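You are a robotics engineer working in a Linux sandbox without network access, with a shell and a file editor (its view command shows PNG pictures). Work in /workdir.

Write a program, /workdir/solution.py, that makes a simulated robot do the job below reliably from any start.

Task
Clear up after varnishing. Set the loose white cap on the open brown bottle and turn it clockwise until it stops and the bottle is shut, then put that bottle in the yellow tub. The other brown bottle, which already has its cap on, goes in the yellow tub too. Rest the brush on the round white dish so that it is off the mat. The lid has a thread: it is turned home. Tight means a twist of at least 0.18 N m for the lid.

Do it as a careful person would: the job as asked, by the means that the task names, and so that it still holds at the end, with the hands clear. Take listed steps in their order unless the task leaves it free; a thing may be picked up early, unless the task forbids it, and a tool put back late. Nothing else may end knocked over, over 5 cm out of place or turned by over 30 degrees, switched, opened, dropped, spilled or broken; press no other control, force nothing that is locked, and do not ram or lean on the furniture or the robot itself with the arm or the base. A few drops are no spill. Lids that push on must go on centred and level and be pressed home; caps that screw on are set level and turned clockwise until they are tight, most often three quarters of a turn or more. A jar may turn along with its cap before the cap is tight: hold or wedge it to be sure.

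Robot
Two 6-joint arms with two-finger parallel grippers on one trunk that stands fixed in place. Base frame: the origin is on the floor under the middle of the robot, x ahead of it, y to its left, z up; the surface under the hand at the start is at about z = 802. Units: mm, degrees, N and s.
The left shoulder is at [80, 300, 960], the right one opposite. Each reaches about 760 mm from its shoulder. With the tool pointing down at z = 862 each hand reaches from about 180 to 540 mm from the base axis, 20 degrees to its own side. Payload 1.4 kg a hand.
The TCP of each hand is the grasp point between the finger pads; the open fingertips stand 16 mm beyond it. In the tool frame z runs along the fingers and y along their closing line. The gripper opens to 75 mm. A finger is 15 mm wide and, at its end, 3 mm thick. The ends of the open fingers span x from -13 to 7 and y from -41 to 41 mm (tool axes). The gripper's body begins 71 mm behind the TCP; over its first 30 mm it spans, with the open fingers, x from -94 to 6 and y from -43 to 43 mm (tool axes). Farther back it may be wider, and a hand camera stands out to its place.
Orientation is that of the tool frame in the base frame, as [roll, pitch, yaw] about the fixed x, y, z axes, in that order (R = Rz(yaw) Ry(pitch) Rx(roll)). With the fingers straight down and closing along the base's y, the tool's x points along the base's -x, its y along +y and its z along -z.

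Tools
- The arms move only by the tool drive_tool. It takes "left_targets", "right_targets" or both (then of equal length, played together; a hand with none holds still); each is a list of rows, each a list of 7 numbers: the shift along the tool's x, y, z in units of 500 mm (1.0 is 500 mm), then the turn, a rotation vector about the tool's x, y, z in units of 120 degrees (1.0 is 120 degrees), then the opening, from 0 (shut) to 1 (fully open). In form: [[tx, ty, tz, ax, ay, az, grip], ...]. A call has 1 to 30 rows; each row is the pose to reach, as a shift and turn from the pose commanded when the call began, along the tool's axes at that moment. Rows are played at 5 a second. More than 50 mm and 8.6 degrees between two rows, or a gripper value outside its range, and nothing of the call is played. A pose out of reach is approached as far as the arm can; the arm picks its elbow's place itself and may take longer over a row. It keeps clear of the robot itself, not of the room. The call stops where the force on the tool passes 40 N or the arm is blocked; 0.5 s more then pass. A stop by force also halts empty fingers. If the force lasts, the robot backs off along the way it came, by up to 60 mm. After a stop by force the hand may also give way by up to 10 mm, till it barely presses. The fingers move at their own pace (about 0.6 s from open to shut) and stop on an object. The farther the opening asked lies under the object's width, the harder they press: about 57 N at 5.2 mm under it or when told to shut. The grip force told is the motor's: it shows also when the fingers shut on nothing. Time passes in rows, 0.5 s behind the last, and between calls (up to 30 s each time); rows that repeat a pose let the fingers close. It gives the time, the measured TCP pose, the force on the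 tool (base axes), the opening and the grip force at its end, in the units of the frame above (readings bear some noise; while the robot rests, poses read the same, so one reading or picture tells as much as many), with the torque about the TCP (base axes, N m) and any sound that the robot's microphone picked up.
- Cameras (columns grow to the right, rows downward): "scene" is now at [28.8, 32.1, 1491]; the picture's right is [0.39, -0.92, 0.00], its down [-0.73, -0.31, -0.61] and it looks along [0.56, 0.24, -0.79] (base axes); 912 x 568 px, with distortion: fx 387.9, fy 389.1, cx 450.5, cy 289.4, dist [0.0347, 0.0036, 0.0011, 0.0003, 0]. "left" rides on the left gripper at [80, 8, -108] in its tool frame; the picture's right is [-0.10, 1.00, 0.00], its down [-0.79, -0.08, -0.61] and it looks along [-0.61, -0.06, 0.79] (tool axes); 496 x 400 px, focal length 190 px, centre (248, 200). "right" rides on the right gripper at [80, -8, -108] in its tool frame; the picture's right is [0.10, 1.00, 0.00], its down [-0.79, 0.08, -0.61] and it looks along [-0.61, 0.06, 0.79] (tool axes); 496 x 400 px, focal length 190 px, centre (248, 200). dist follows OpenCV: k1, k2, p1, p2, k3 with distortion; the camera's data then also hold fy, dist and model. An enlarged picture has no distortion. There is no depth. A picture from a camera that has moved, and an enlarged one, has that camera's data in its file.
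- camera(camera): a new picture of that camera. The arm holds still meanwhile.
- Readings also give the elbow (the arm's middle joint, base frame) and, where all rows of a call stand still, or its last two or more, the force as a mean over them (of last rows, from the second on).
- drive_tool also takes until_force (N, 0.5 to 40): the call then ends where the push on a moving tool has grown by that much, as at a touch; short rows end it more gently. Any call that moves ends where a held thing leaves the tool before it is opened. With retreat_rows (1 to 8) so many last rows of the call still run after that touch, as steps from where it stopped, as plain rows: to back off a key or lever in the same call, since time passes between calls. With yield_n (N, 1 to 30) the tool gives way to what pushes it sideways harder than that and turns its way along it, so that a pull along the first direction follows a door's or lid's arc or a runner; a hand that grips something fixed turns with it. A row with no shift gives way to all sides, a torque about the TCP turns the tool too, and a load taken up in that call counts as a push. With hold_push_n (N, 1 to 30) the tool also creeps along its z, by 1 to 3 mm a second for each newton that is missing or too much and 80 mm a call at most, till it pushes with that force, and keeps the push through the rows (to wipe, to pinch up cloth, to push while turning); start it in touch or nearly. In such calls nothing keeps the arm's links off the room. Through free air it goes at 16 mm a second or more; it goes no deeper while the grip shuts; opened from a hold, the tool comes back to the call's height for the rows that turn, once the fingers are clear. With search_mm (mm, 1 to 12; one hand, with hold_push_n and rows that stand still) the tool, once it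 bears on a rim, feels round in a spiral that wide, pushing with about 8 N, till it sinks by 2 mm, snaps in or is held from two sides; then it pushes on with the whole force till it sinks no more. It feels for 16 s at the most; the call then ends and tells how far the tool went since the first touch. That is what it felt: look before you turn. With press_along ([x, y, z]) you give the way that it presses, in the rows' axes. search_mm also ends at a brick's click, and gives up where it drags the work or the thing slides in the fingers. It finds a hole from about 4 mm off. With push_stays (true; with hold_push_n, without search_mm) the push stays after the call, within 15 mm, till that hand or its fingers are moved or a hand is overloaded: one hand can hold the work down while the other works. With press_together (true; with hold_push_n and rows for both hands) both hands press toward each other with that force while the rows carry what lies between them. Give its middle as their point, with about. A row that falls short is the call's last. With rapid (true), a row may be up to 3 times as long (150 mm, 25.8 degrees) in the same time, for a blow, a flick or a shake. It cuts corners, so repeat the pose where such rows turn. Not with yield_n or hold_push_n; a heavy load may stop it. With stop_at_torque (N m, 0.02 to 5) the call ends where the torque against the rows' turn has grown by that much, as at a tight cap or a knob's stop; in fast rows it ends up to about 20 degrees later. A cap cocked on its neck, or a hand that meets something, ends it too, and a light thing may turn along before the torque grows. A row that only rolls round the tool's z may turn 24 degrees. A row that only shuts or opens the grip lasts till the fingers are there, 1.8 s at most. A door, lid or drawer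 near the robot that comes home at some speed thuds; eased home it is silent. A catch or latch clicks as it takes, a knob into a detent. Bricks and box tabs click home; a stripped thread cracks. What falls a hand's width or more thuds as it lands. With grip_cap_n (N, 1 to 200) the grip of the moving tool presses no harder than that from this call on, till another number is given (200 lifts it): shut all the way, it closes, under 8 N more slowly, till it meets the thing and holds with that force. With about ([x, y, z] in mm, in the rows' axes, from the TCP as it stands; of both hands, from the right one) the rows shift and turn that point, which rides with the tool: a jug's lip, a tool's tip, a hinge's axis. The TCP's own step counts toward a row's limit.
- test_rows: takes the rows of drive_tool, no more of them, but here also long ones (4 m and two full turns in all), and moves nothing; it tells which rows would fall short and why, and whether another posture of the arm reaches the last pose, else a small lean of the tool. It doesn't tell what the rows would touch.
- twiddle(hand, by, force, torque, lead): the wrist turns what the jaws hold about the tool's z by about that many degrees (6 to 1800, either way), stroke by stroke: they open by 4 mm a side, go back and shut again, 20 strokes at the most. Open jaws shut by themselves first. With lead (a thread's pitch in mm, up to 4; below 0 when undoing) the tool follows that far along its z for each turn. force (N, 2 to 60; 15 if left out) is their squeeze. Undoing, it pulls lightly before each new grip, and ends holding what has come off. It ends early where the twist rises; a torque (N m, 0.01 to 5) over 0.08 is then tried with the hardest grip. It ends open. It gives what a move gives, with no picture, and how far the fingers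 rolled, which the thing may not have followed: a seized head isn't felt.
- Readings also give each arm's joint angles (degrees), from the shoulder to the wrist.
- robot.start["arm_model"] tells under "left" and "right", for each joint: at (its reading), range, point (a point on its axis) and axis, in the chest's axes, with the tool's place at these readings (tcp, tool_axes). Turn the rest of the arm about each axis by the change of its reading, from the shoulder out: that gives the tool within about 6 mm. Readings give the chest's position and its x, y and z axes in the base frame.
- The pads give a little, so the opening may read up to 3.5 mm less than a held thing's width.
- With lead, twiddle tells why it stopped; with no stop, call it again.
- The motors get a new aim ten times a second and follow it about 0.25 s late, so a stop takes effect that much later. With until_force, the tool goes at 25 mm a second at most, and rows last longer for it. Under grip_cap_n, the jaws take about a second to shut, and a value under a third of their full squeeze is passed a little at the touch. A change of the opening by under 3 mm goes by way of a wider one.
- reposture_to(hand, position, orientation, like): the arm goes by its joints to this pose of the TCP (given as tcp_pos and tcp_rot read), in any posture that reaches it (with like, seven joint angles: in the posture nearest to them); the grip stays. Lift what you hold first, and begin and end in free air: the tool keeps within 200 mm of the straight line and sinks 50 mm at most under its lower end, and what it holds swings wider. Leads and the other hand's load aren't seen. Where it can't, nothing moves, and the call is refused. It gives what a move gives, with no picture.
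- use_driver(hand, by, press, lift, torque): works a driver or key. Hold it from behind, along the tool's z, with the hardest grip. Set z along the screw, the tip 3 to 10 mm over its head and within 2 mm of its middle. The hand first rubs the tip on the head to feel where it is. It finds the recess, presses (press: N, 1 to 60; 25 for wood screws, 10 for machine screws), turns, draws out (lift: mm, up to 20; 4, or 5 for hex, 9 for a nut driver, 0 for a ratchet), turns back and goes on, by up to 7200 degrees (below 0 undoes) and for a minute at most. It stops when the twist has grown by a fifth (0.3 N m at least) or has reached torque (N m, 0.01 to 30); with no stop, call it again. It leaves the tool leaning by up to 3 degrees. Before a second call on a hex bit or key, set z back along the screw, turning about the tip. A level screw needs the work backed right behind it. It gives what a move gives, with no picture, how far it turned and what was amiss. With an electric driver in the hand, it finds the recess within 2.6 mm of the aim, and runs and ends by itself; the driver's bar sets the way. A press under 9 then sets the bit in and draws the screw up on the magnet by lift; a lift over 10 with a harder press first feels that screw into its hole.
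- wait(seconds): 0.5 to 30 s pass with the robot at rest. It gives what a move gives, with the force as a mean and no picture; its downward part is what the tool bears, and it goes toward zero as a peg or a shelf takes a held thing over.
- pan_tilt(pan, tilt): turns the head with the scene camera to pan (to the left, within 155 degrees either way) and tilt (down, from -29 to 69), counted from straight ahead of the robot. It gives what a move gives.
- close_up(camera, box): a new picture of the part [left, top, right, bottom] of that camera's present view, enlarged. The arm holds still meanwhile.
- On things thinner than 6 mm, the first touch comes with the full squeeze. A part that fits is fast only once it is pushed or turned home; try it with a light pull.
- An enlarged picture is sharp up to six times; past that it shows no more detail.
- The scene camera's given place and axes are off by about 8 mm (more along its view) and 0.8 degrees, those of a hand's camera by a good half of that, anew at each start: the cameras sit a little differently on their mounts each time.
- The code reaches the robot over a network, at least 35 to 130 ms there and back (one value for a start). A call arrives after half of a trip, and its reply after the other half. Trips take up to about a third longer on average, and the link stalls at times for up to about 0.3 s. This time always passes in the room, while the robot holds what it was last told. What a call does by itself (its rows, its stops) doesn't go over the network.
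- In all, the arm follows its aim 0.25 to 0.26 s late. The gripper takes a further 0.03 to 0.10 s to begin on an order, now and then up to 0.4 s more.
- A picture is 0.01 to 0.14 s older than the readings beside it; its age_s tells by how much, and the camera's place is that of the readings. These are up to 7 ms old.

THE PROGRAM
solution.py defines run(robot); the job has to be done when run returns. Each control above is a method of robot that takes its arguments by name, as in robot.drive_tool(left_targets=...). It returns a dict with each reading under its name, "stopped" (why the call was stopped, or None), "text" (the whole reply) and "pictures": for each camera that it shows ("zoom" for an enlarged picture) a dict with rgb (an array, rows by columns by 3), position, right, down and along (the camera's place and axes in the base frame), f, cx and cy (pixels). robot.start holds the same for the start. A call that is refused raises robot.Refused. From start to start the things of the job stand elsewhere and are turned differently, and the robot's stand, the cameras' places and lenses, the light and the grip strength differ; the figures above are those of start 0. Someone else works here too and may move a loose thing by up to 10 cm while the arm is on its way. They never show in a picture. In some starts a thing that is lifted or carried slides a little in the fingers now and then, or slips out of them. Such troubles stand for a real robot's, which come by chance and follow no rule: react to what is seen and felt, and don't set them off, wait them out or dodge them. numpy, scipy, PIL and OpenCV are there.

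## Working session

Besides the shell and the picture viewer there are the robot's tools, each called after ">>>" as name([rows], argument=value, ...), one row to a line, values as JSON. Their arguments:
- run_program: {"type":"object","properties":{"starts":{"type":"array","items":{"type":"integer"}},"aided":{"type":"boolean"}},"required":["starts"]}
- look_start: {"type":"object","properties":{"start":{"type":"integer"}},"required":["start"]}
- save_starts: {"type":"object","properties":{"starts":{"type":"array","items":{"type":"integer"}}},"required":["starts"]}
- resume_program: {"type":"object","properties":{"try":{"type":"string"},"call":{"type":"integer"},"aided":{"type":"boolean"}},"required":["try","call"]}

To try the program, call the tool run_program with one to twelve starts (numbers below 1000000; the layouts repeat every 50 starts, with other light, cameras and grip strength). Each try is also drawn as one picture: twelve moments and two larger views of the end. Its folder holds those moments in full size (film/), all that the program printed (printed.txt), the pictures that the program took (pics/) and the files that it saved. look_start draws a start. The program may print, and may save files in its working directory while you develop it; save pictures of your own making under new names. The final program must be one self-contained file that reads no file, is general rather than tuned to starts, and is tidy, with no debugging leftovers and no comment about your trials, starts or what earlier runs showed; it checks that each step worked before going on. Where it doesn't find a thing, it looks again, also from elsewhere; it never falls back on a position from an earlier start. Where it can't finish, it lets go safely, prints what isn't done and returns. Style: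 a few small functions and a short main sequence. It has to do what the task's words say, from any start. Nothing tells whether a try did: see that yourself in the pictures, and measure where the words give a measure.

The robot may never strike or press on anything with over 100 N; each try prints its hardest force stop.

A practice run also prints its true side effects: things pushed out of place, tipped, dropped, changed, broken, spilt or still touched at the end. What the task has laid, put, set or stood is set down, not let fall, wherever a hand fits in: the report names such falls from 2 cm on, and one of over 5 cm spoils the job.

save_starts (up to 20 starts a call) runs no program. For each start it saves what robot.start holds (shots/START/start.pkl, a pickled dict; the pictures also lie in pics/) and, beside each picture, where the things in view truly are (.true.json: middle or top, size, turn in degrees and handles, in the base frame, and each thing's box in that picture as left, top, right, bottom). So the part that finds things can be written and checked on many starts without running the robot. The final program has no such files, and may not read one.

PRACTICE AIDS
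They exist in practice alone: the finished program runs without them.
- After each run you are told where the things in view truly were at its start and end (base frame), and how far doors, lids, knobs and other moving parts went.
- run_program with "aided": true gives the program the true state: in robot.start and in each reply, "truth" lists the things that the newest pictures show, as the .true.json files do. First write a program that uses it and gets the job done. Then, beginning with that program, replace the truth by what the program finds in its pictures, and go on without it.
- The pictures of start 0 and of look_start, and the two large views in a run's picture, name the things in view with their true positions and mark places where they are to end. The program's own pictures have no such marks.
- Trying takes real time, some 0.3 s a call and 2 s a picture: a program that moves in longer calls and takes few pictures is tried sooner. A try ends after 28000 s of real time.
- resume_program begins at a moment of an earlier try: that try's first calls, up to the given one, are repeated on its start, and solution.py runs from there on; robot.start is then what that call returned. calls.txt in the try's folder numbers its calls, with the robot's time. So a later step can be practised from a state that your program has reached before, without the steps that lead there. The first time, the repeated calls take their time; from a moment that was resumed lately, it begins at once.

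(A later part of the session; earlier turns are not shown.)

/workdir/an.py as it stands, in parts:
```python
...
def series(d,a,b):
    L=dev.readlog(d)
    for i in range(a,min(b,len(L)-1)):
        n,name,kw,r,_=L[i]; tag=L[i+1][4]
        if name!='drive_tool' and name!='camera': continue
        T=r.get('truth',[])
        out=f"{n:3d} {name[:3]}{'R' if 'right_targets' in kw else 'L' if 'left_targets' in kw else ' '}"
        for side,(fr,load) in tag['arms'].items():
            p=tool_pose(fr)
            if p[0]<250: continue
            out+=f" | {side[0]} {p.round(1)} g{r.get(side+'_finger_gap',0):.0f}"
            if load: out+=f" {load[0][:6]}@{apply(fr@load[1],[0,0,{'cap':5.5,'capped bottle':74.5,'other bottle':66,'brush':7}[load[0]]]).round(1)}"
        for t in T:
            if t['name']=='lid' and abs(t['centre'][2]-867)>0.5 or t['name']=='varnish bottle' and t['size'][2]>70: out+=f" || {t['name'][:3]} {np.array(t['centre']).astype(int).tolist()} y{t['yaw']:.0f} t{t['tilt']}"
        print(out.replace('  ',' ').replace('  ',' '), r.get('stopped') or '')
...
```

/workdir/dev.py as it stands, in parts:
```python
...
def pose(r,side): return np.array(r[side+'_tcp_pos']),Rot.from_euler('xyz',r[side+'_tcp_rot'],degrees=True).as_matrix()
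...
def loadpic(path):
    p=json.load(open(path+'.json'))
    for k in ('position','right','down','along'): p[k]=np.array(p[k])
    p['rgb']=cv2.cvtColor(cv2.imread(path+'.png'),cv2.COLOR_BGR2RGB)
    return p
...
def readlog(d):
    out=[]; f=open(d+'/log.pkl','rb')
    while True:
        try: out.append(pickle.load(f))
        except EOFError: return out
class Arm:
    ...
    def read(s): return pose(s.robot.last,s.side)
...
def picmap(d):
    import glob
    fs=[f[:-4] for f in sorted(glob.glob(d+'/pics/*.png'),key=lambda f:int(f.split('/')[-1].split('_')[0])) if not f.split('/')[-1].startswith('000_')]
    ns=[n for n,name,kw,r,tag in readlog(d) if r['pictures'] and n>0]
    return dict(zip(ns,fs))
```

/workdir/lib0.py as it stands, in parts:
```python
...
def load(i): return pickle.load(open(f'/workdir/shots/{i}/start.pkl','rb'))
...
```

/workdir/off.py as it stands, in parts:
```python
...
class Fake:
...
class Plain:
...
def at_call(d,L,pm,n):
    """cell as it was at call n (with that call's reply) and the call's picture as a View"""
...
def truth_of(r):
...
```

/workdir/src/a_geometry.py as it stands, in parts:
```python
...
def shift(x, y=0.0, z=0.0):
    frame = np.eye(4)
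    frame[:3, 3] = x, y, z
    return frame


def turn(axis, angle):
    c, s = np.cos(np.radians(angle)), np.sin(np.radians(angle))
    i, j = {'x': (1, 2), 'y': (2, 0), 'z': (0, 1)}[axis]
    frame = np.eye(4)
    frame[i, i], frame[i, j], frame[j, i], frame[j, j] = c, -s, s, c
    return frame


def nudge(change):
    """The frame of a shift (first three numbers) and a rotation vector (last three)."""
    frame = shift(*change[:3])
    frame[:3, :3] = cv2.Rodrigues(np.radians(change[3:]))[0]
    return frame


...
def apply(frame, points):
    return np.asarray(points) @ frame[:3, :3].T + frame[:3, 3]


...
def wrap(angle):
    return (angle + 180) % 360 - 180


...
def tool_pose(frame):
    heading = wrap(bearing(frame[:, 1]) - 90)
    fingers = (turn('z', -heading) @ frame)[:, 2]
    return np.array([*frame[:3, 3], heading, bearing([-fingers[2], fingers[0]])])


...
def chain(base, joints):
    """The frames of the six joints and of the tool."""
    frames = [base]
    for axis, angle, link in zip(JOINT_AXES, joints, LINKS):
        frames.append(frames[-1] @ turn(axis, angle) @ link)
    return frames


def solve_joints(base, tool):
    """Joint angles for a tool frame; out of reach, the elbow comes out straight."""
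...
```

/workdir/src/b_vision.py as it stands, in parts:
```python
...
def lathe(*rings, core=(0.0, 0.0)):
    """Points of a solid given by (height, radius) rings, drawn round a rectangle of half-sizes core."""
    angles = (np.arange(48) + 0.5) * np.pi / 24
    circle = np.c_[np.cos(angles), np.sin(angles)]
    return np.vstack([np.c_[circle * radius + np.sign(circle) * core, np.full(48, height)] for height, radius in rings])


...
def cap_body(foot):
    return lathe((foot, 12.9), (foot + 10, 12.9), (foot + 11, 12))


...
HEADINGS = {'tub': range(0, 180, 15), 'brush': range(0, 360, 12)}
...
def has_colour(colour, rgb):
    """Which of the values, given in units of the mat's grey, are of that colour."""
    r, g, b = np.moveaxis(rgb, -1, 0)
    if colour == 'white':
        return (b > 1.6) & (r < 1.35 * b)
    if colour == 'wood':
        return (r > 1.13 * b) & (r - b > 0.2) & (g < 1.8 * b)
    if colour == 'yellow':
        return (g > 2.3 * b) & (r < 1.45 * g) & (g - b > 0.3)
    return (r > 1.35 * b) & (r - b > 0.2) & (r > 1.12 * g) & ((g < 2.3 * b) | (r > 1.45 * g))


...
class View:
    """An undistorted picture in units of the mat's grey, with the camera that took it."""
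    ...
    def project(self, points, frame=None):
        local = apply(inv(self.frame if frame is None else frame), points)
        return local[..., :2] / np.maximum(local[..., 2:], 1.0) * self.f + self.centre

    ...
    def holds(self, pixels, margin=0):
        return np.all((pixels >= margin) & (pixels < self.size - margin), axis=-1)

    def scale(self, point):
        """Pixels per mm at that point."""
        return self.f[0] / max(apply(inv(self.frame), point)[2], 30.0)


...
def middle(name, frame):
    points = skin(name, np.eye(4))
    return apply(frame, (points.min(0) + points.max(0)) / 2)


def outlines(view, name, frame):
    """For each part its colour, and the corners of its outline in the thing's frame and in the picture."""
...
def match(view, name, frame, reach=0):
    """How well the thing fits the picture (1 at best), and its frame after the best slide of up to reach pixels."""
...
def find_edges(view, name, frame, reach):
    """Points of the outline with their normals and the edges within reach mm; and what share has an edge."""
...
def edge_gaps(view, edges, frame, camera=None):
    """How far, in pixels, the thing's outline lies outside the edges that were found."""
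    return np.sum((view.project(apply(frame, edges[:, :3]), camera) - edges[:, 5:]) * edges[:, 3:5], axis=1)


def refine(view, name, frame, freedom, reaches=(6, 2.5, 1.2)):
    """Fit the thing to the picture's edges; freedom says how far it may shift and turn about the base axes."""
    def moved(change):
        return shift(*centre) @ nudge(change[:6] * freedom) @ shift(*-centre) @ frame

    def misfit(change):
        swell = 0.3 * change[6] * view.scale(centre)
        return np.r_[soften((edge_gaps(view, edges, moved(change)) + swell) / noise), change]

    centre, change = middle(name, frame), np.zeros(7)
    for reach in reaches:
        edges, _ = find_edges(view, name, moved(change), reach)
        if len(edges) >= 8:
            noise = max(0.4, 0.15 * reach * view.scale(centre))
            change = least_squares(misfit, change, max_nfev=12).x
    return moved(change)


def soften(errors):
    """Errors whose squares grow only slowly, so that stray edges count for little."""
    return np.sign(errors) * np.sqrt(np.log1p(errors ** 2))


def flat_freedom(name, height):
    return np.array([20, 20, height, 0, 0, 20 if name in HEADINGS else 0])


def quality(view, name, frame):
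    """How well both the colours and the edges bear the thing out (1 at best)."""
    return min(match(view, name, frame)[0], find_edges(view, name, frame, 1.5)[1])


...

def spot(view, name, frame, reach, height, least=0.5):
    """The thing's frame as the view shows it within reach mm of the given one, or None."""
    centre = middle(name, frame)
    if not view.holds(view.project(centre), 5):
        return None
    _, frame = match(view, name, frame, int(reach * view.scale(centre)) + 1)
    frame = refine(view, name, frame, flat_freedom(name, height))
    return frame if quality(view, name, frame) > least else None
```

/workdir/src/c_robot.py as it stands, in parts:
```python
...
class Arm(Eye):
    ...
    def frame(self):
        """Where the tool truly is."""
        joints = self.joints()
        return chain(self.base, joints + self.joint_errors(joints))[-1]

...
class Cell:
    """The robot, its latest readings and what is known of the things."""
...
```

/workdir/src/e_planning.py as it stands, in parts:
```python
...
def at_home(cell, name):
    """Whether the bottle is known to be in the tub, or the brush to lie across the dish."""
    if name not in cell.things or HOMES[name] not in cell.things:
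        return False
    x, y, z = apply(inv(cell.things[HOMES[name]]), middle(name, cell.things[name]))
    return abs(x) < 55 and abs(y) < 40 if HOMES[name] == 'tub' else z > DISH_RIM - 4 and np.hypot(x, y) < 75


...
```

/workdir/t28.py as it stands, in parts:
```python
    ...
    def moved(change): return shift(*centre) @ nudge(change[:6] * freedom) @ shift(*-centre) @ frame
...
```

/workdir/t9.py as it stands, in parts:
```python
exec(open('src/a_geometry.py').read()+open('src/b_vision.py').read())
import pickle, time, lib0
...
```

View /workdir/v/tub2.png

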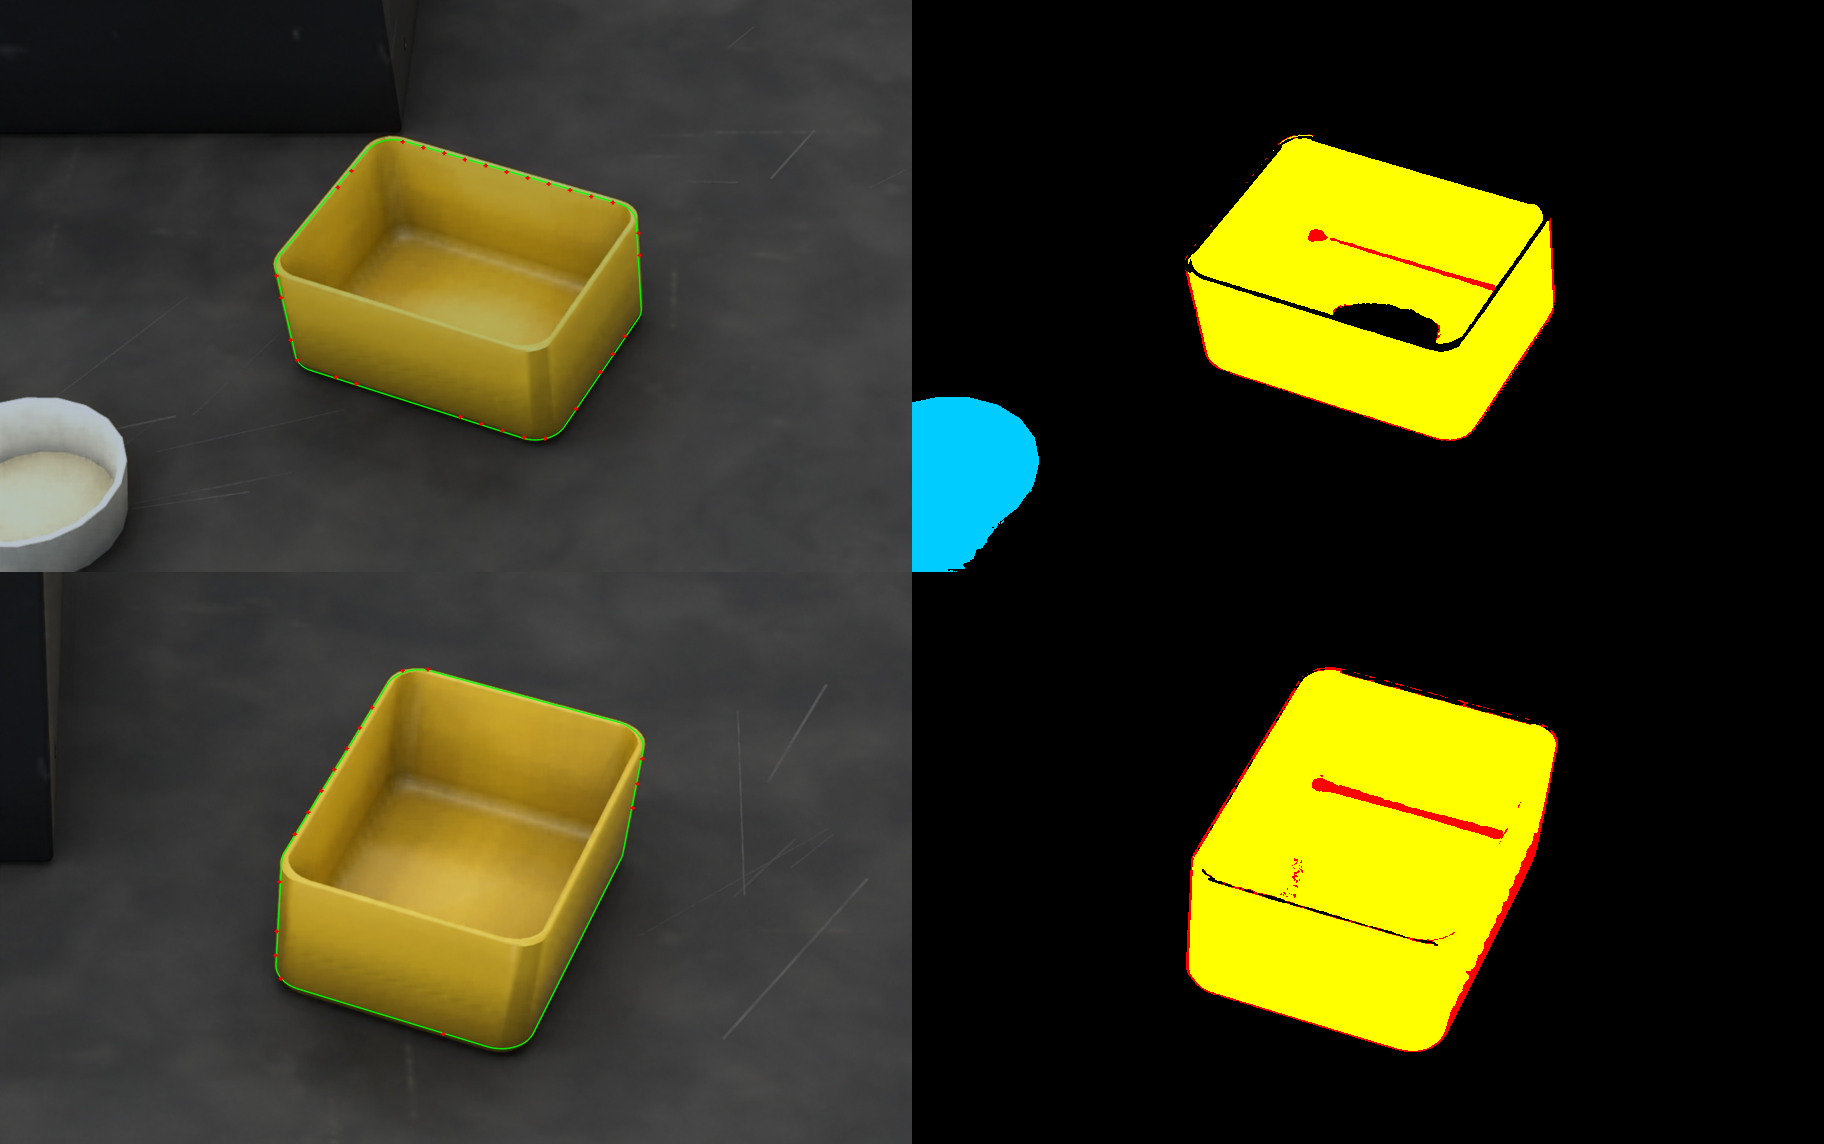

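View /workdir/v/s14.png

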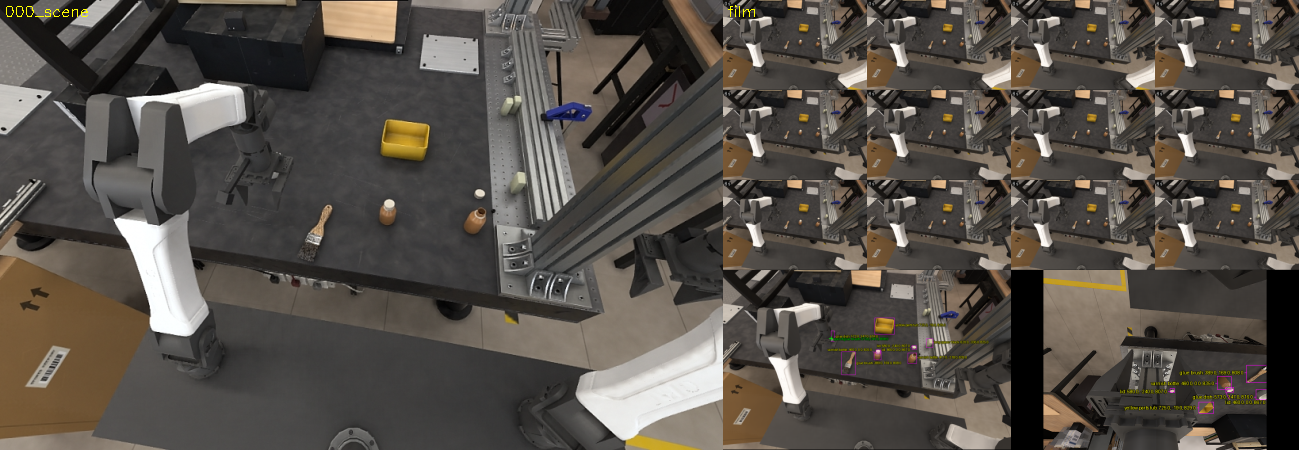

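```bash
cd /workdir && cat > t31.py <<'P'
exec(open('off.py').read())
import glob
for d in sorted(glob.glob('runs/017_*')):
    L=dev.readlog(d); pm=dev.picmap(d); H={}
    for n,name,kw,r,tag in L:
        if name=='close_up' and tag['things'] and n%2==0:
            cell,v=at_call(d,L,pm,n)
            for th,fr in cell.things.items():
                if th in('tub','other bottle','open bottle','brush') and v.holds(v.project(middle(th,fr)),30) and match(v,th,fr)[0]>.6:
                    m=np.zeros(v.size[::-1],np.uint8); cv2.fillConvexPoly(m,outlines(v,th,fr)[0][2].astype(np.int32),1); m=cv2.erode(m,np.ones((7,7)))
                    px=v.image[m>0]; px=px[px[:,0]-px[:,2]>.25]
                    H.setdefault(th,[]).append(px[::20])
    out=d[-7:]
    for th,p in sorted(H.items()):
        p=np.vstack(p); h=(p[:,1]-p[:,2])/(p[:,0]-p[:,2]); out+=f" | {th[:5]} hue {np.percentile(h,[2,20,50,80,98]).round(2)} g/b {np.percentile(p[:,1]/np.maximum(p[:,2],.01),[2,50,98]).round(1)}"
    print(out)
P
python3 t31.py; python3 - <<'P'
exec(open('/workdir/off.py').read())
L=dev.readlog('/workdir/runs/017_start14')
cell=Cell(Fake(L[2][3])); a=cell.arms[0]
print(L[3][3]['text'])
for row in L[3][2]['right_targets']:
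    f=a.sent@nudge(np.array(row[:6])*np.repeat([500,120],3)); print(tool_pose(f), solve_joints(a.base,f))
L=dev.readlog.__globals__['pickle']
P
ls runs/017_start14 runs/017_start14/film* runs/006_start14; head -8 runs/006_start14/calls.txt; sed -n 1,40p exp/e2.py
```

```text
_start0 | brush hue [0.48 0.53 0.55 0.57 0.74] g/b [1.1 1.3 1.6] | open  hue [0.46 0.49 0.49 0.5  0.71] g/b [1.1 1.6 1.7] | other hue [0.47 0.49 0.53 0.68 0.85] g/b [1.1 1.7 5. ] | tub hue [0.5  0.69 0.74 0.78 0.84] g/b [1.2 4.2 9.7]
_start1 | open  hue [0.45 0.48 0.49 0.51 0.53] g/b [1.1 1.6 1.7] | other hue [0.42 0.49 0.5  0.52 0.66] g/b [1.1 1.6 1.7]
start14
start20 | brush hue [0.47 0.53 0.55 0.6  1.01] g/b [1.1 1.3 1.4] | open  hue [0.46 0.49 0.49 0.5  0.64] g/b [1.1 1.6 1.7] | other hue [0.47 0.49 0.5  0.51 0.73] g/b [1.1 1.6 1.7] | tub hue [0.49 0.71 0.76 0.79 0.98] g/b [1.1 3.8 6.8]
start24 | brush hue [0.49 0.53 0.55 0.61 0.81] g/b [1.1 1.3 1.3] | open  hue [0.46 0.48 0.5  0.52 0.72] g/b [1.1 1.6 1.8] | tub hue [0.72 0.74 0.77 0.79 0.94] g/b [2.1 4.  6.8]
_start3 | brush hue [0.48 0.52 0.53 0.55 0.58] g/b [1.1 1.2 1.4] | open  hue [0.44 0.48 0.49 0.5  0.68] g/b [1.1 1.6 1.7] | other hue [0.44 0.49 0.54 0.64 0.81] g/b [1.1 1.6 6.8] | tub hue [0.5  0.69 0.74 0.78 0.85] g/b [1.1 3.6 7. ]
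start39 | brush hue [0.49 0.52 0.53 0.55 0.57] g/b [1.2 1.3 1.4] | open  hue [0.45 0.48 0.49 0.5  0.68] g/b [1.1 1.6 1.7]
_start5 | open  hue [0.41 0.47 0.48 0.5  0.67] g/b [1.1 1.6 3.7] | other hue [0.47 0.48 0.49 0.52 0.76] g/b [1.1 1.6 1.7] | tub hue [0.7  0.73 0.75 0.77 0.87] g/b [2.  3.7 6.9]
clock: 5.8
left_tcp_pos: [399.0, 301.0, 886.9]
left_tcp_rot: [179.7, 0.5, 179.8]
left_wrist_force: [-0.2, -0.3, -0.4]
left_wrist_torque: [0.0, 0.02, -0.01]
left_finger_gap: 74.8
left_gripper_force: 0.1
left_joint angles: [0.0, 26.6, 0.0, 93.0, 59.9, 90.3, -0.2]
left_elbow: [197.0, 296.1, 1195.8]
right_tcp_pos: [213.5, -371.8, 982.6]
right_tcp_rot: [179.5, -0.1, 178.5]
right_wrist_force: [-1.3, 0.5, 0.3]
right_wrist_torque: [0.01, 0.07, -0.01]
right_finger_gap: 75.2
right_gripper_force: 0.0
right_joint angles: [-20.6, -13.2, 0.0, 115.7, 77.8, 89.6, -19.1]
right_elbow: [18.0, -287.3, 1217.5]
right joints allow a turn about the tool's z of: [150.0, -100.0]
the right forearm leant on something, up to 17 N
chest position: [-0.1, 0.2, 960.0]
chest axes: [[1.0, 0.0, 0.0001], [0.0, 1.0, 0.0], [-0.0001, 0.0, 1.0]]
head pan, tilt: [9.2, 59.1]
stops so far: 1
stopped in row 13 (right hand): the arm was blocked; the commanded pose is now the measured one
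[ 316.04 -541.95  915.78   -0.7     0.29] [-38.92  25.88  73.53  80.18   0.06 -38.22]
[ 313.16 -538.51  916.26   -0.71    0.22] [-38.77  24.94  74.8   79.9    0.1  -38.06]
[ 306.18 -530.35  917.15   -0.73    0.06] [-38.42  22.7   77.82  79.25   0.2  -37.69]
[ 293.98 -518.55  923.01   -0.86    0.05] [-38.17  18.84  81.79  79.16   0.2  -37.3 ]
[ 276.69 -502.37  931.47   -0.87   -0.24] [-37.83  13.79  86.44  79.93   0.18 -36.96]
[ 255.3  -482.2   942.2    -0.87   -0.29] [-37.31   7.22  91.82  81.21   0.15 -36.44]
[ 230.91 -459.15  954.55   -0.87   -0.26] [-36.57  -0.36  97.04  83.56   0.11 -35.7 ]
[ 204.89 -434.6   967.63   -0.87   -0.23] [-35.56  -8.4  101.45  87.18   0.07 -34.69]
[ 189.29 -411.16  977.94   -0.83   -0.4 ] [-32.82 -14.03 103.62  90.88   0.01 -31.99]
[ 212.19 -384.19  977.17   -0.65   -0.27] [-23.44 -12.48 102.6   90.23  -0.12 -22.79]
[ 225.15 -355.77  977.13   -0.48   -0.24] [-15.2  -11.88 102.13  90.06  -0.23 -14.72]
[ 231.7  -331.52  977.18   -0.35   -0.23] [ -8.62 -11.58 101.88  89.98  -0.31  -8.27]
[ 234.19 -313.71  977.26   -0.25   -0.24] [ -3.93 -11.47 101.77  89.95  -0.37  -3.68]
[ 234.8  -302.97  977.32   -0.2    -0.24] [ -1.13 -11.44 101.74  89.94  -0.41  -0.93]
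[ 234.88 -298.43  977.35   -0.17   -0.24] [  0.06 -11.43 101.73  89.94  -0.42   0.23]
[ 234.88 -297.7   977.35   -0.17   -0.24] [  0.25 -11.43 101.73  89.94  -0.43   0.41]
runs/017_start14/film.png

runs/006_start14:
calls.txt
film
film.png
log.pkl
pics
printed.txt
solution.py

runs/017_start14:
calls.txt
film
film.png
log.pkl
pics
printed.txt
solution.py

runs/017_start14/film:
00_0s.png
01_0s.png
02_0s.png
03_6s.png
04_6s.png
05_6s.png
06_6s.png
07_6s.png
08_6s.png
09_6s.png
10_6s.png
11_6s.png
1 1.0 s drive_tool
2 2.5 s drive_tool
3 2.5 s camera
4 2.6 s close_up
5 3.5 s drive_tool
6 6.3 s drive_tool
7 6.3 s camera
8 6.4 s close_up
def tr(cell):
    r = cell.call('close_up', camera='right', box=[186, 110, 310, 210])
    out = ''
    for t in r.get('truth', []):
        if t['name'] in ('lid', 'varnish bottle') and t['centre'][1] < -80:
            out += f"  | {t['name'][:4]} {t['centre']} yaw {t['yaw']} tilt {t['tilt']} z {t['foot_top_z']}"
    print('    ', out)


def push(arm, poses, force, step=15):
    aims = arm.aims(poses)
    return arm.play([a + arm.give(a, [0, 0, -force]) for a in aims], step)


def run(robot):
    robot = dev.Log(robot)
    cell = Cell(robot)
    load_state(cell, '/workdir/runs/008_start35/over.pkl')
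    arm = cell.arms[0]
    arm.lags = np.array([-FRICTION, FRICTION])
    p = np.array([417.3, -143.0, 903, 120, 0])
    arm.go(p); show(arm, 'turned'); tr(cell)
    for z in (896, 892, 889, 886, 883, 880):
        p[2] = z
        arm.go(p, step=5); show(arm, f'z{z}')
    tr(cell)
    p[2] = arm.pose()[2]
    for f in (5, 10, 15):
        push(arm, [p], f); show(arm, f'f{f}')
    tr(cell)
    for h in range(95, -85, -25):
        p[3] = h; p[2] = arm.pose()[2]
        push(arm, [p], 12); show(arm, f'h{h}'); tr(cell)
    save_state(cell, 'turned')
```

```bash
cd /workdir && python3 - <<'P'
import dev,pickle
f=open('/workdir/runs/006_start14/log.pkl','rb')
for i in range(12):
    x=pickle.load(f); r=x[3]
    print(x[0],x[1],r.get('right_tcp_pos'),r.get('right_tcp_rot'),r.get('right_joint angles'),r.get('right_elbow'),r.get('stopped'),[l for l in r.get('text','').split('\n') if 'lean' in l])
P
python3 -c "
import cv2;print(cv2.imread('/workdir/runs/017_start14/film/11_6s.png').shape)"; ls runs/006_start14/pics | grep png | head -30
```

```text
0 start [317.4, -542.6, 891.7] [-179.5, 0.3, 179.5] [-38.8, 27.1, 0.0, 91.0, 61.3, 90.2, -38.3] [169.2, -387.8, 1196.1] None []
1 drive_tool [316.7, -541.9, 955.6] [179.9, -0.5, 179.4] [-38.7, 26.1, 0.0, 78.1, 76.3, 90.3, -38.1] [167.3, -384.9, 1196.6] None []
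2 drive_tool [399.5, -497.5, 978.0] [-171.1, 19.3, -177.1] [-27.9, 15.3, 0.0, 88.0, 55.6, 88.0, -28.9] [139.1, -340.8, 1213.7] stopped in row 5 (right hand): the arm was blocked (forearm on something outside); the commanded pose is now the measured one ['the right forearm leant on something, up to 15 N']
3 camera None None None None None []
4 close_up None None None None None []
5 drive_tool [399.5, -497.5, 978.0] [-171.1, 19.3, -177.1] [-27.9, 15.3, 0.0, 88.0, 55.6, 88.0, -29.0] [139.1, -340.8, 1213.7] None []
6 drive_tool [399.4, -497.5, 978.0] [-171.1, 19.3, -177.1] [-27.9, 15.3, 0.0, 88.0, 55.6, 88.0, -29.0] [139.1, -340.8, 1213.7] None []
7 camera None None None None None []
8 close_up None None None None None []
9 pan_tilt [399.4, -497.5, 978.0] [-171.1, 19.3, -177.1] [-27.9, 15.3, 0.0, 88.0, 55.6, 88.0, -29.0] [139.1, -340.8, 1213.7] None []
10 camera None None None None None []
(400, 640, 3)
000_left.png
000_right.png
000_scene.png
003_right.png
004_zoom.png
008_left.png
009_zoom.png
011_scene.pngTraceback (most recent call last):
  File "<stdin>", line 4, in <module>
EOFError: Ran out of input
```

View /workdir/runs/017_start14/film/11_6s.png

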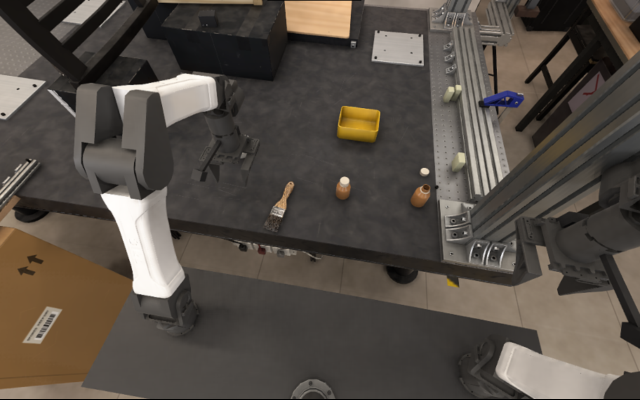

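```bash
cd /workdir && cat > t32.py <<'P'
exec(open('off.py').read())
p=dev.loadpic('runs/017_start14/pics/000_scene'); v=View(p,Plain())
im=np.clip(v.image[...,::-1]*70,0,255).astype(np.uint8)
# rectified top view at table level
xs=np.arange(560,240,-.5); ys=np.arange(-200,-560,-.5)
P=np.stack(np.broadcast_arrays(xs[:,None],ys[None,:],801.0+10),-1)
top=cv2.remap(im,v.project(P).astype(np.float32),None,cv2.INTER_LINEAR)
for x in range(250,560,50):
    r=int((560-x)*2); cv2.line(top,(0,r),(720,r),(0,255,0),1); cv2.putText(top,str(x),(0,r-2),0,.5,(0,255,255))
for y in range(-250,-560,-50):
    c=int((-200-y)*2); cv2.line(top,(c,0),(c,640),(0,255,0),1); cv2.putText(top,str(y),(c+2,12),0,.5,(0,255,255))
cv2.imwrite('v/post.png',top)
base=shift(60,-300,960)
for q in ([-20.6,-13.2,115.7-13.75,77.8+13.75,0,0],[-27.9,15.3,88-13.75,55.6+13.75,0,0],[-38.8,27.1,91-13.75,61.3+13.75,0,0]):
    print([f[:3,3].round().tolist() for f in chain(base,q)[2:]])
P
python3 t32.py
```

```text
[[22.0, -286.0, 1217.0], [258.0, -375.0, 1223.0], [258.0, -374.0, 1149.0], [258.0, -374.0, 1149.0], [216.0, -359.0, 982.0]]
[[139.0, -342.0, 1215.0], [362.0, -460.0, 1217.0], [386.0, -472.0, 1148.0], [386.0, -472.0, 1148.0], [402.0, -481.0, 977.0]]
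[[169.0, -388.0, 1195.0], [360.0, -541.0, 1133.0], [360.0, -541.0, 1059.0], [360.0, -541.0, 1059.0], [327.0, -515.0, 892.0]]
```

View /workdir/v/post.png

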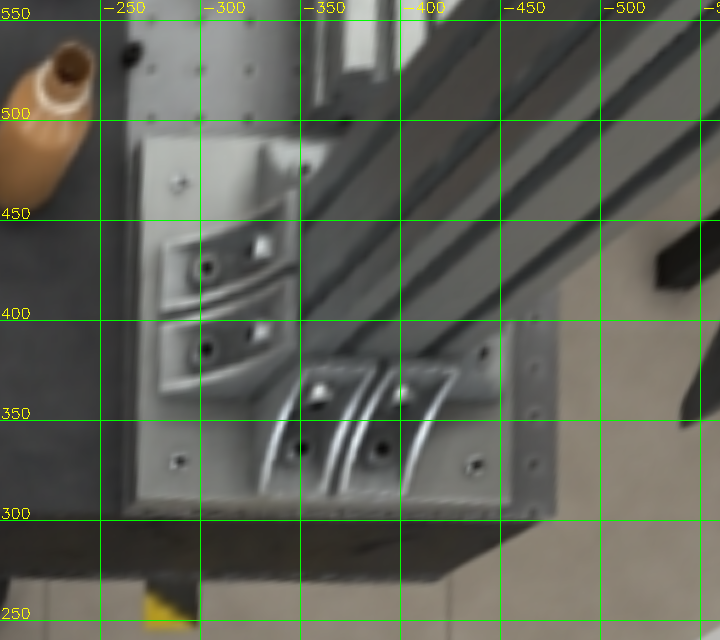

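```bash
cd /workdir && cat > t33.py <<'P'
exec(open('off.py').read())
import glob
from multiprocessing import Pool
def new_colour(colour, rgb):
    r, g, b = np.moveaxis(rgb, -1, 0)
    if colour == 'white':
        return (b > 1.6) & (r < 1.35 * b)
    if colour == 'wood':
        return (r > 1.13 * b) & (r - b > 0.2) & (g < 1.8 * b)
    if colour == 'yellow':
        return (g > 1.5 * b) & (g - b > 0.25) & (g - b > 0.64 * (r - b))
    return (r > 1.35 * b) & (r - b > 0.2) & (g - b < 0.64 * (r - b))
old_colour=has_colour
def job(d):
    global has_colour
    L=dev.readlog(d); pm=dev.picmap(d); R={}
    for n,name,kw,r,tag in L:
        if name=='close_up' and tag['things']:
            for k,f in enumerate((old_colour,new_colour)):
                has_colour=f
                cell,v=at_call(d,L,pm,n)
                for th,fr in cell.things.items():
                    if norm(v.project(middle(th,fr))-v.size/2)<40:
                        f2=refine(v,th,match(v,th,fr,10)[1],flat_freedom(th,8))
                        R.setdefault((th+('*' if 'bottle' in th and th!='open bottle' and at_home(cell,th) else ''),kw['camera']=='scene'),{}).setdefault(n,[]).extend([match(v,th,f2)[0],find_edges(v,th,f2,1.5)[1]])
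    return R
Rs=Pool(6).map(job,sorted(glob.glob('runs/017_*')))
for key in sorted({k for R in Rs for k in R}):
    A=np.array([x for R in Rs for x in R.get(key,{}).values() if len(x)==4])
    print(key,len(A),'median',np.median(A,0),'p10',np.percentile(A,10,axis=0))
P
nproc; python3 t33.py
```

```text
2
('brush', False) 2 median [0.93 0.77 0.93 0.77] p10 [0.92 0.76 0.92 0.76]
('brush', True) 19 median [0.95 0.8  0.95 0.8 ] p10 [0.89 0.7  0.89 0.7 ]
('cap', False) 6 median [0.93 0.98 0.93 0.98] p10 [0.85 0.98 0.85 0.98]
('cap', True) 12 median [0.72 0.96 0.72 0.96] p10 [0.66 0.5  0.66 0.5 ]
('capped bottle*', True) 19 median [0.62 0.53 0.64 0.53] p10 [0.55 0.49 0.57 0.5 ]
('dish', False) 2 median [0.7  0.71 0.7  0.71] p10 [0.56 0.57 0.56 0.57]
('dish', True) 20 median [0.91 0.95 0.91 0.95] p10 [0.61 0.75 0.61 0.75]
('open bottle', False) 57 median [0.94 0.85 0.94 0.85] p10 [0.82 0.74 0.82 0.74]
('open bottle', True) 9 median [0.97 0.93 0.97 0.93] p10 [0.89 0.84 0.89 0.84]
('other bottle', False) 1 median [0.93 0.81 0.93 0.81] p10 [0.93 0.81 0.93 0.81]
('other bottle', True) 13 median [0.94 0.9  0.94 0.9 ] p10 [0.93 0.85 0.93 0.85]
('other bottle*', True) 10 median [0.67 0.48 0.71 0.49] p10 [0.56 0.45 0.59 0.46]
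('tub', True) 27 median [0.84 0.65 0.86 0.79] p10 [0.69 0.51 0.73 0.61]
```

```bash
cd /workdir && python3 - <<'P'
exec(open('off.py').read())
import glob
for d in sorted(glob.glob('runs/017_*')):
    L=dev.readlog(d); last=None; out=[]; tot=0
    for n,name,kw,r,tag in L:
        T=truth_of(r)
        if 'cap' in T and 'open' in T and norm(np.array(T['cap']['centre'])-T['open']['centre'])<41:
            rel=T['cap']['yaw']-T['open']['yaw']
            if last is not None:
                tot+=wrap(rel-last)
            if last is None or abs(wrap(rel-last))>3:
                s='right' if 'right_targets' in kw else 'left'
                out.append(f"{n}:{-tot:.0f}({abs(r.get(s+'_wrist_torque',[0,0,0])[2]):.2f})")
            last=rel
    print(d,' '.join(out))
P
```

```text
runs/017_start0 248:0(0.05) 249:30(0.05) 268:50(0.09) 269:72(0.08) 270:95(0.00) 271:117(0.07) 272:140(0.12) 273:160(0.06) 281:180(0.08) 282:201(0.07) 283:224(0.08) 284:246(0.17) 285:261(0.34) 287:268(0.47)
runs/017_start1 161:0(0.01) 163:35(0.07) 164:72(0.07) 186:92(0.05) 187:116(0.06) 188:140(0.07) 189:163(0.11) 190:184(0.12) 191:202(0.07) 211:222(0.08) 212:244(0.09) 213:263(0.37)
runs/017_start14 
runs/017_start20 202:0(0.03) 204:42(0.10) 205:81(0.07) 226:101(0.07) 227:124(0.07) 228:148(0.10) 229:169(0.06) 230:193(0.07) 231:211(0.09) 251:231(0.07) 252:251(0.20) 253:264(0.36) 254:268(0.39)
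runs/017_start24 97:0(0.01) 99:33(0.06) 100:67(0.06) 119:87(0.05) 120:111(0.09) 121:133(0.06) 122:157(0.06) 123:181(0.08) 124:196(0.10) 134:191(0.02)
runs/017_start3 75:0(0.02) 77:40(0.08) 78:76(0.03) 99:95(0.10) 100:117(0.08) 101:139(0.05) 102:163(0.10) 103:184(0.10) 104:205(0.11) 117:225(0.13) 118:243(0.14) 119:260(0.32) 120:265(0.38) 121:269(0.40)
runs/017_start39 105:0(0.05) 107:38(0.08) 108:72(0.02) 132:93(0.08) 133:107(0.02)
runs/017_start5 96:0(0.01) 98:30(0.08) 99:61(0.04) 117:80(0.36) 118:86(0.07) 119:109(0.06) 120:133(0.06) 121:156(0.08) 122:179(0.05) 123:191(0.08) 132:208(0.49) 133:214(0.12) 134:234(0.07) 135:256(0.27) 136:263(0.39) 137:267(0.40)
```

```bash
cd /workdir && cp -r src src_017 && python3 - <<'P'
import re
def sub(f,a,b,n=1):
    s=open(f).read(); assert s.count(a)>=1,(f,a); open(f,'w').write(s.replace(a,b) if n==0 else s.replace(a,b,n))
f='src/b_vision.py'
sub(f,"""        return (g > 2.3 * b) & (r < 1.45 * g) & (g - b > 0.3)
    return (r > 1.35 * b) & (r - b > 0.2) & (r > 1.12 * g) & ((g < 2.3 * b) | (r > 1.45 * g))""",
"""        return (g > 1.5 * b) & (g - b > 0.25) & (g - b > 0.64 * (r - b))
    return (r > 1.35 * b) & (r - b > 0.2) & (g - b < 0.64 * (r - b))""")
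sub(f,"lathe((foot, 12.9), (foot + 10, 12.9), (foot + 11, 12))","lathe((foot, 13), (foot + 10, 13), (foot + 11, 12))")
sub(f,"reaches=(6, 2.5, 1.2)","reaches=(6, 2.5, 1.2, 0.7)")
sub(f,"""        swell = 0.3 * change[6] * view.scale(centre)
        return np.r_[soften((edge_gaps(view, edges, moved(change)) + swell) / noise), change]""",
"""        return np.r_[soften((edge_gaps(view, edges, moved(change)) + change[6] / 2) / noise), change]""")
sub(f,"""def flat_freedom(name, height):
    return np.array([20, 20, height, 0, 0, 20 if name in HEADINGS else 0])""",
"""def leeway(name, height, lean=0):
    return np.array([20, 20, height, lean, lean, 20 if name in HEADINGS else 0])""")
sub(f,"def spot(view, name, frame, reach, height, least=0.5):","def spot(view, name, frame, reach, height, lean=0, least=0.5):")
sub(f,"frame = refine(view, name, frame, flat_freedom(name, height))","frame = refine(view, name, frame, leeway(name, height, lean))")
sub(f,"flat_freedom","leeway",0)
sub('src/d_sensing.py',"flat_freedom","leeway",0)
P
cat > t34.py <<'P'
src=open('t28.py').read().split('print(len(S))')[0]
exec(src)
for lean in (0,3):
    E=[]
    for d,n,cell,v,T in S:
        arm=v.eye; b=cell.things['open bottle']; c=arm.frame()@arm.load[1]
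        b=spot(v,'open bottle',b,6,3); c=spot(v,'cap',c,6,3,lean,0.3)
        if b is None or c is None: print('none',d,n,b is None); continue
        rel=(c-b)[:3,3]+[0,0,5.5-38]; tru=np.array(T['cap']['centre'])-T['open']['centre']
        H=turn('z',-arm.pose()[3]); e=apply(H,rel-tru); E.append(np.r_[e,np.degrees((H@c)[:2,2]),quality(v,'cap',c)])
        if lean and n%3==0: print(d[-7:],n,E[-1],T['cap']['tilt'])
    E=np.array(E); print(lean,'mean',E.mean(0),'sd',E.std(0))
P
python3 t34.py
```

```text
0 mean [-0.83  0.   -0.11  0.17 -0.18  0.76] sd [1.4  0.44 0.59 0.15 0.27 0.12]
_start0 69 [-1.65  0.32 -0.22  0.46 -0.54  0.83] 0
_start0 102 [-0.52 -0.04 -0.35  0.26 -0.35  0.83] 0
_start0 111 [-1.41 -0.2   0.51  0.52 -0.17  0.84] 0
_start0 117 [-0.72 -0.21 -0.27  0.44 -0.14  0.84] 1
_start0 192 [ 0.99  0.32 -0.19 -0.41 -0.5   0.88] 0
_start0 198 [-0.52 -1.01 -0.44 -0.17 -0.8   0.87] 0
_start1 99 [-3.1  -0.3   0.15  0.66 -0.74  0.57] 1
_start1 123 [-2.26  0.18 -0.14 -0.62 -1.52  0.59] 1
_start1 156 [-3.97  0.07  1.12  0.79 -0.71  0.56] 2
start20 75 [-0.38  0.09 -0.36  0.78  0.64  0.83] 0
start20 90 [-0.53  0.18  0.25  0.9   0.62  0.83] 0
start20 123 [ 1.14  0.01 -0.61  0.53  0.78  0.82] 1
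start20 177 [ 0.52 -0.29 -0.56  0.1   0.38  0.81] 0
start24 72 [ 0.29  0.7  -1.41  0.87  0.59  0.9 ] 1
start39 99 [-0.12  0.12  0.17 -0.1  -0.55  0.51] 0
_start5 87 [-1.09 -0.09  0.22  0.5   0.49  0.74] 1
3 mean [-0.71  0.   -0.16  0.31 -0.14  0.77] sd [1.41 0.43 0.59 0.55 0.68 0.12]
```

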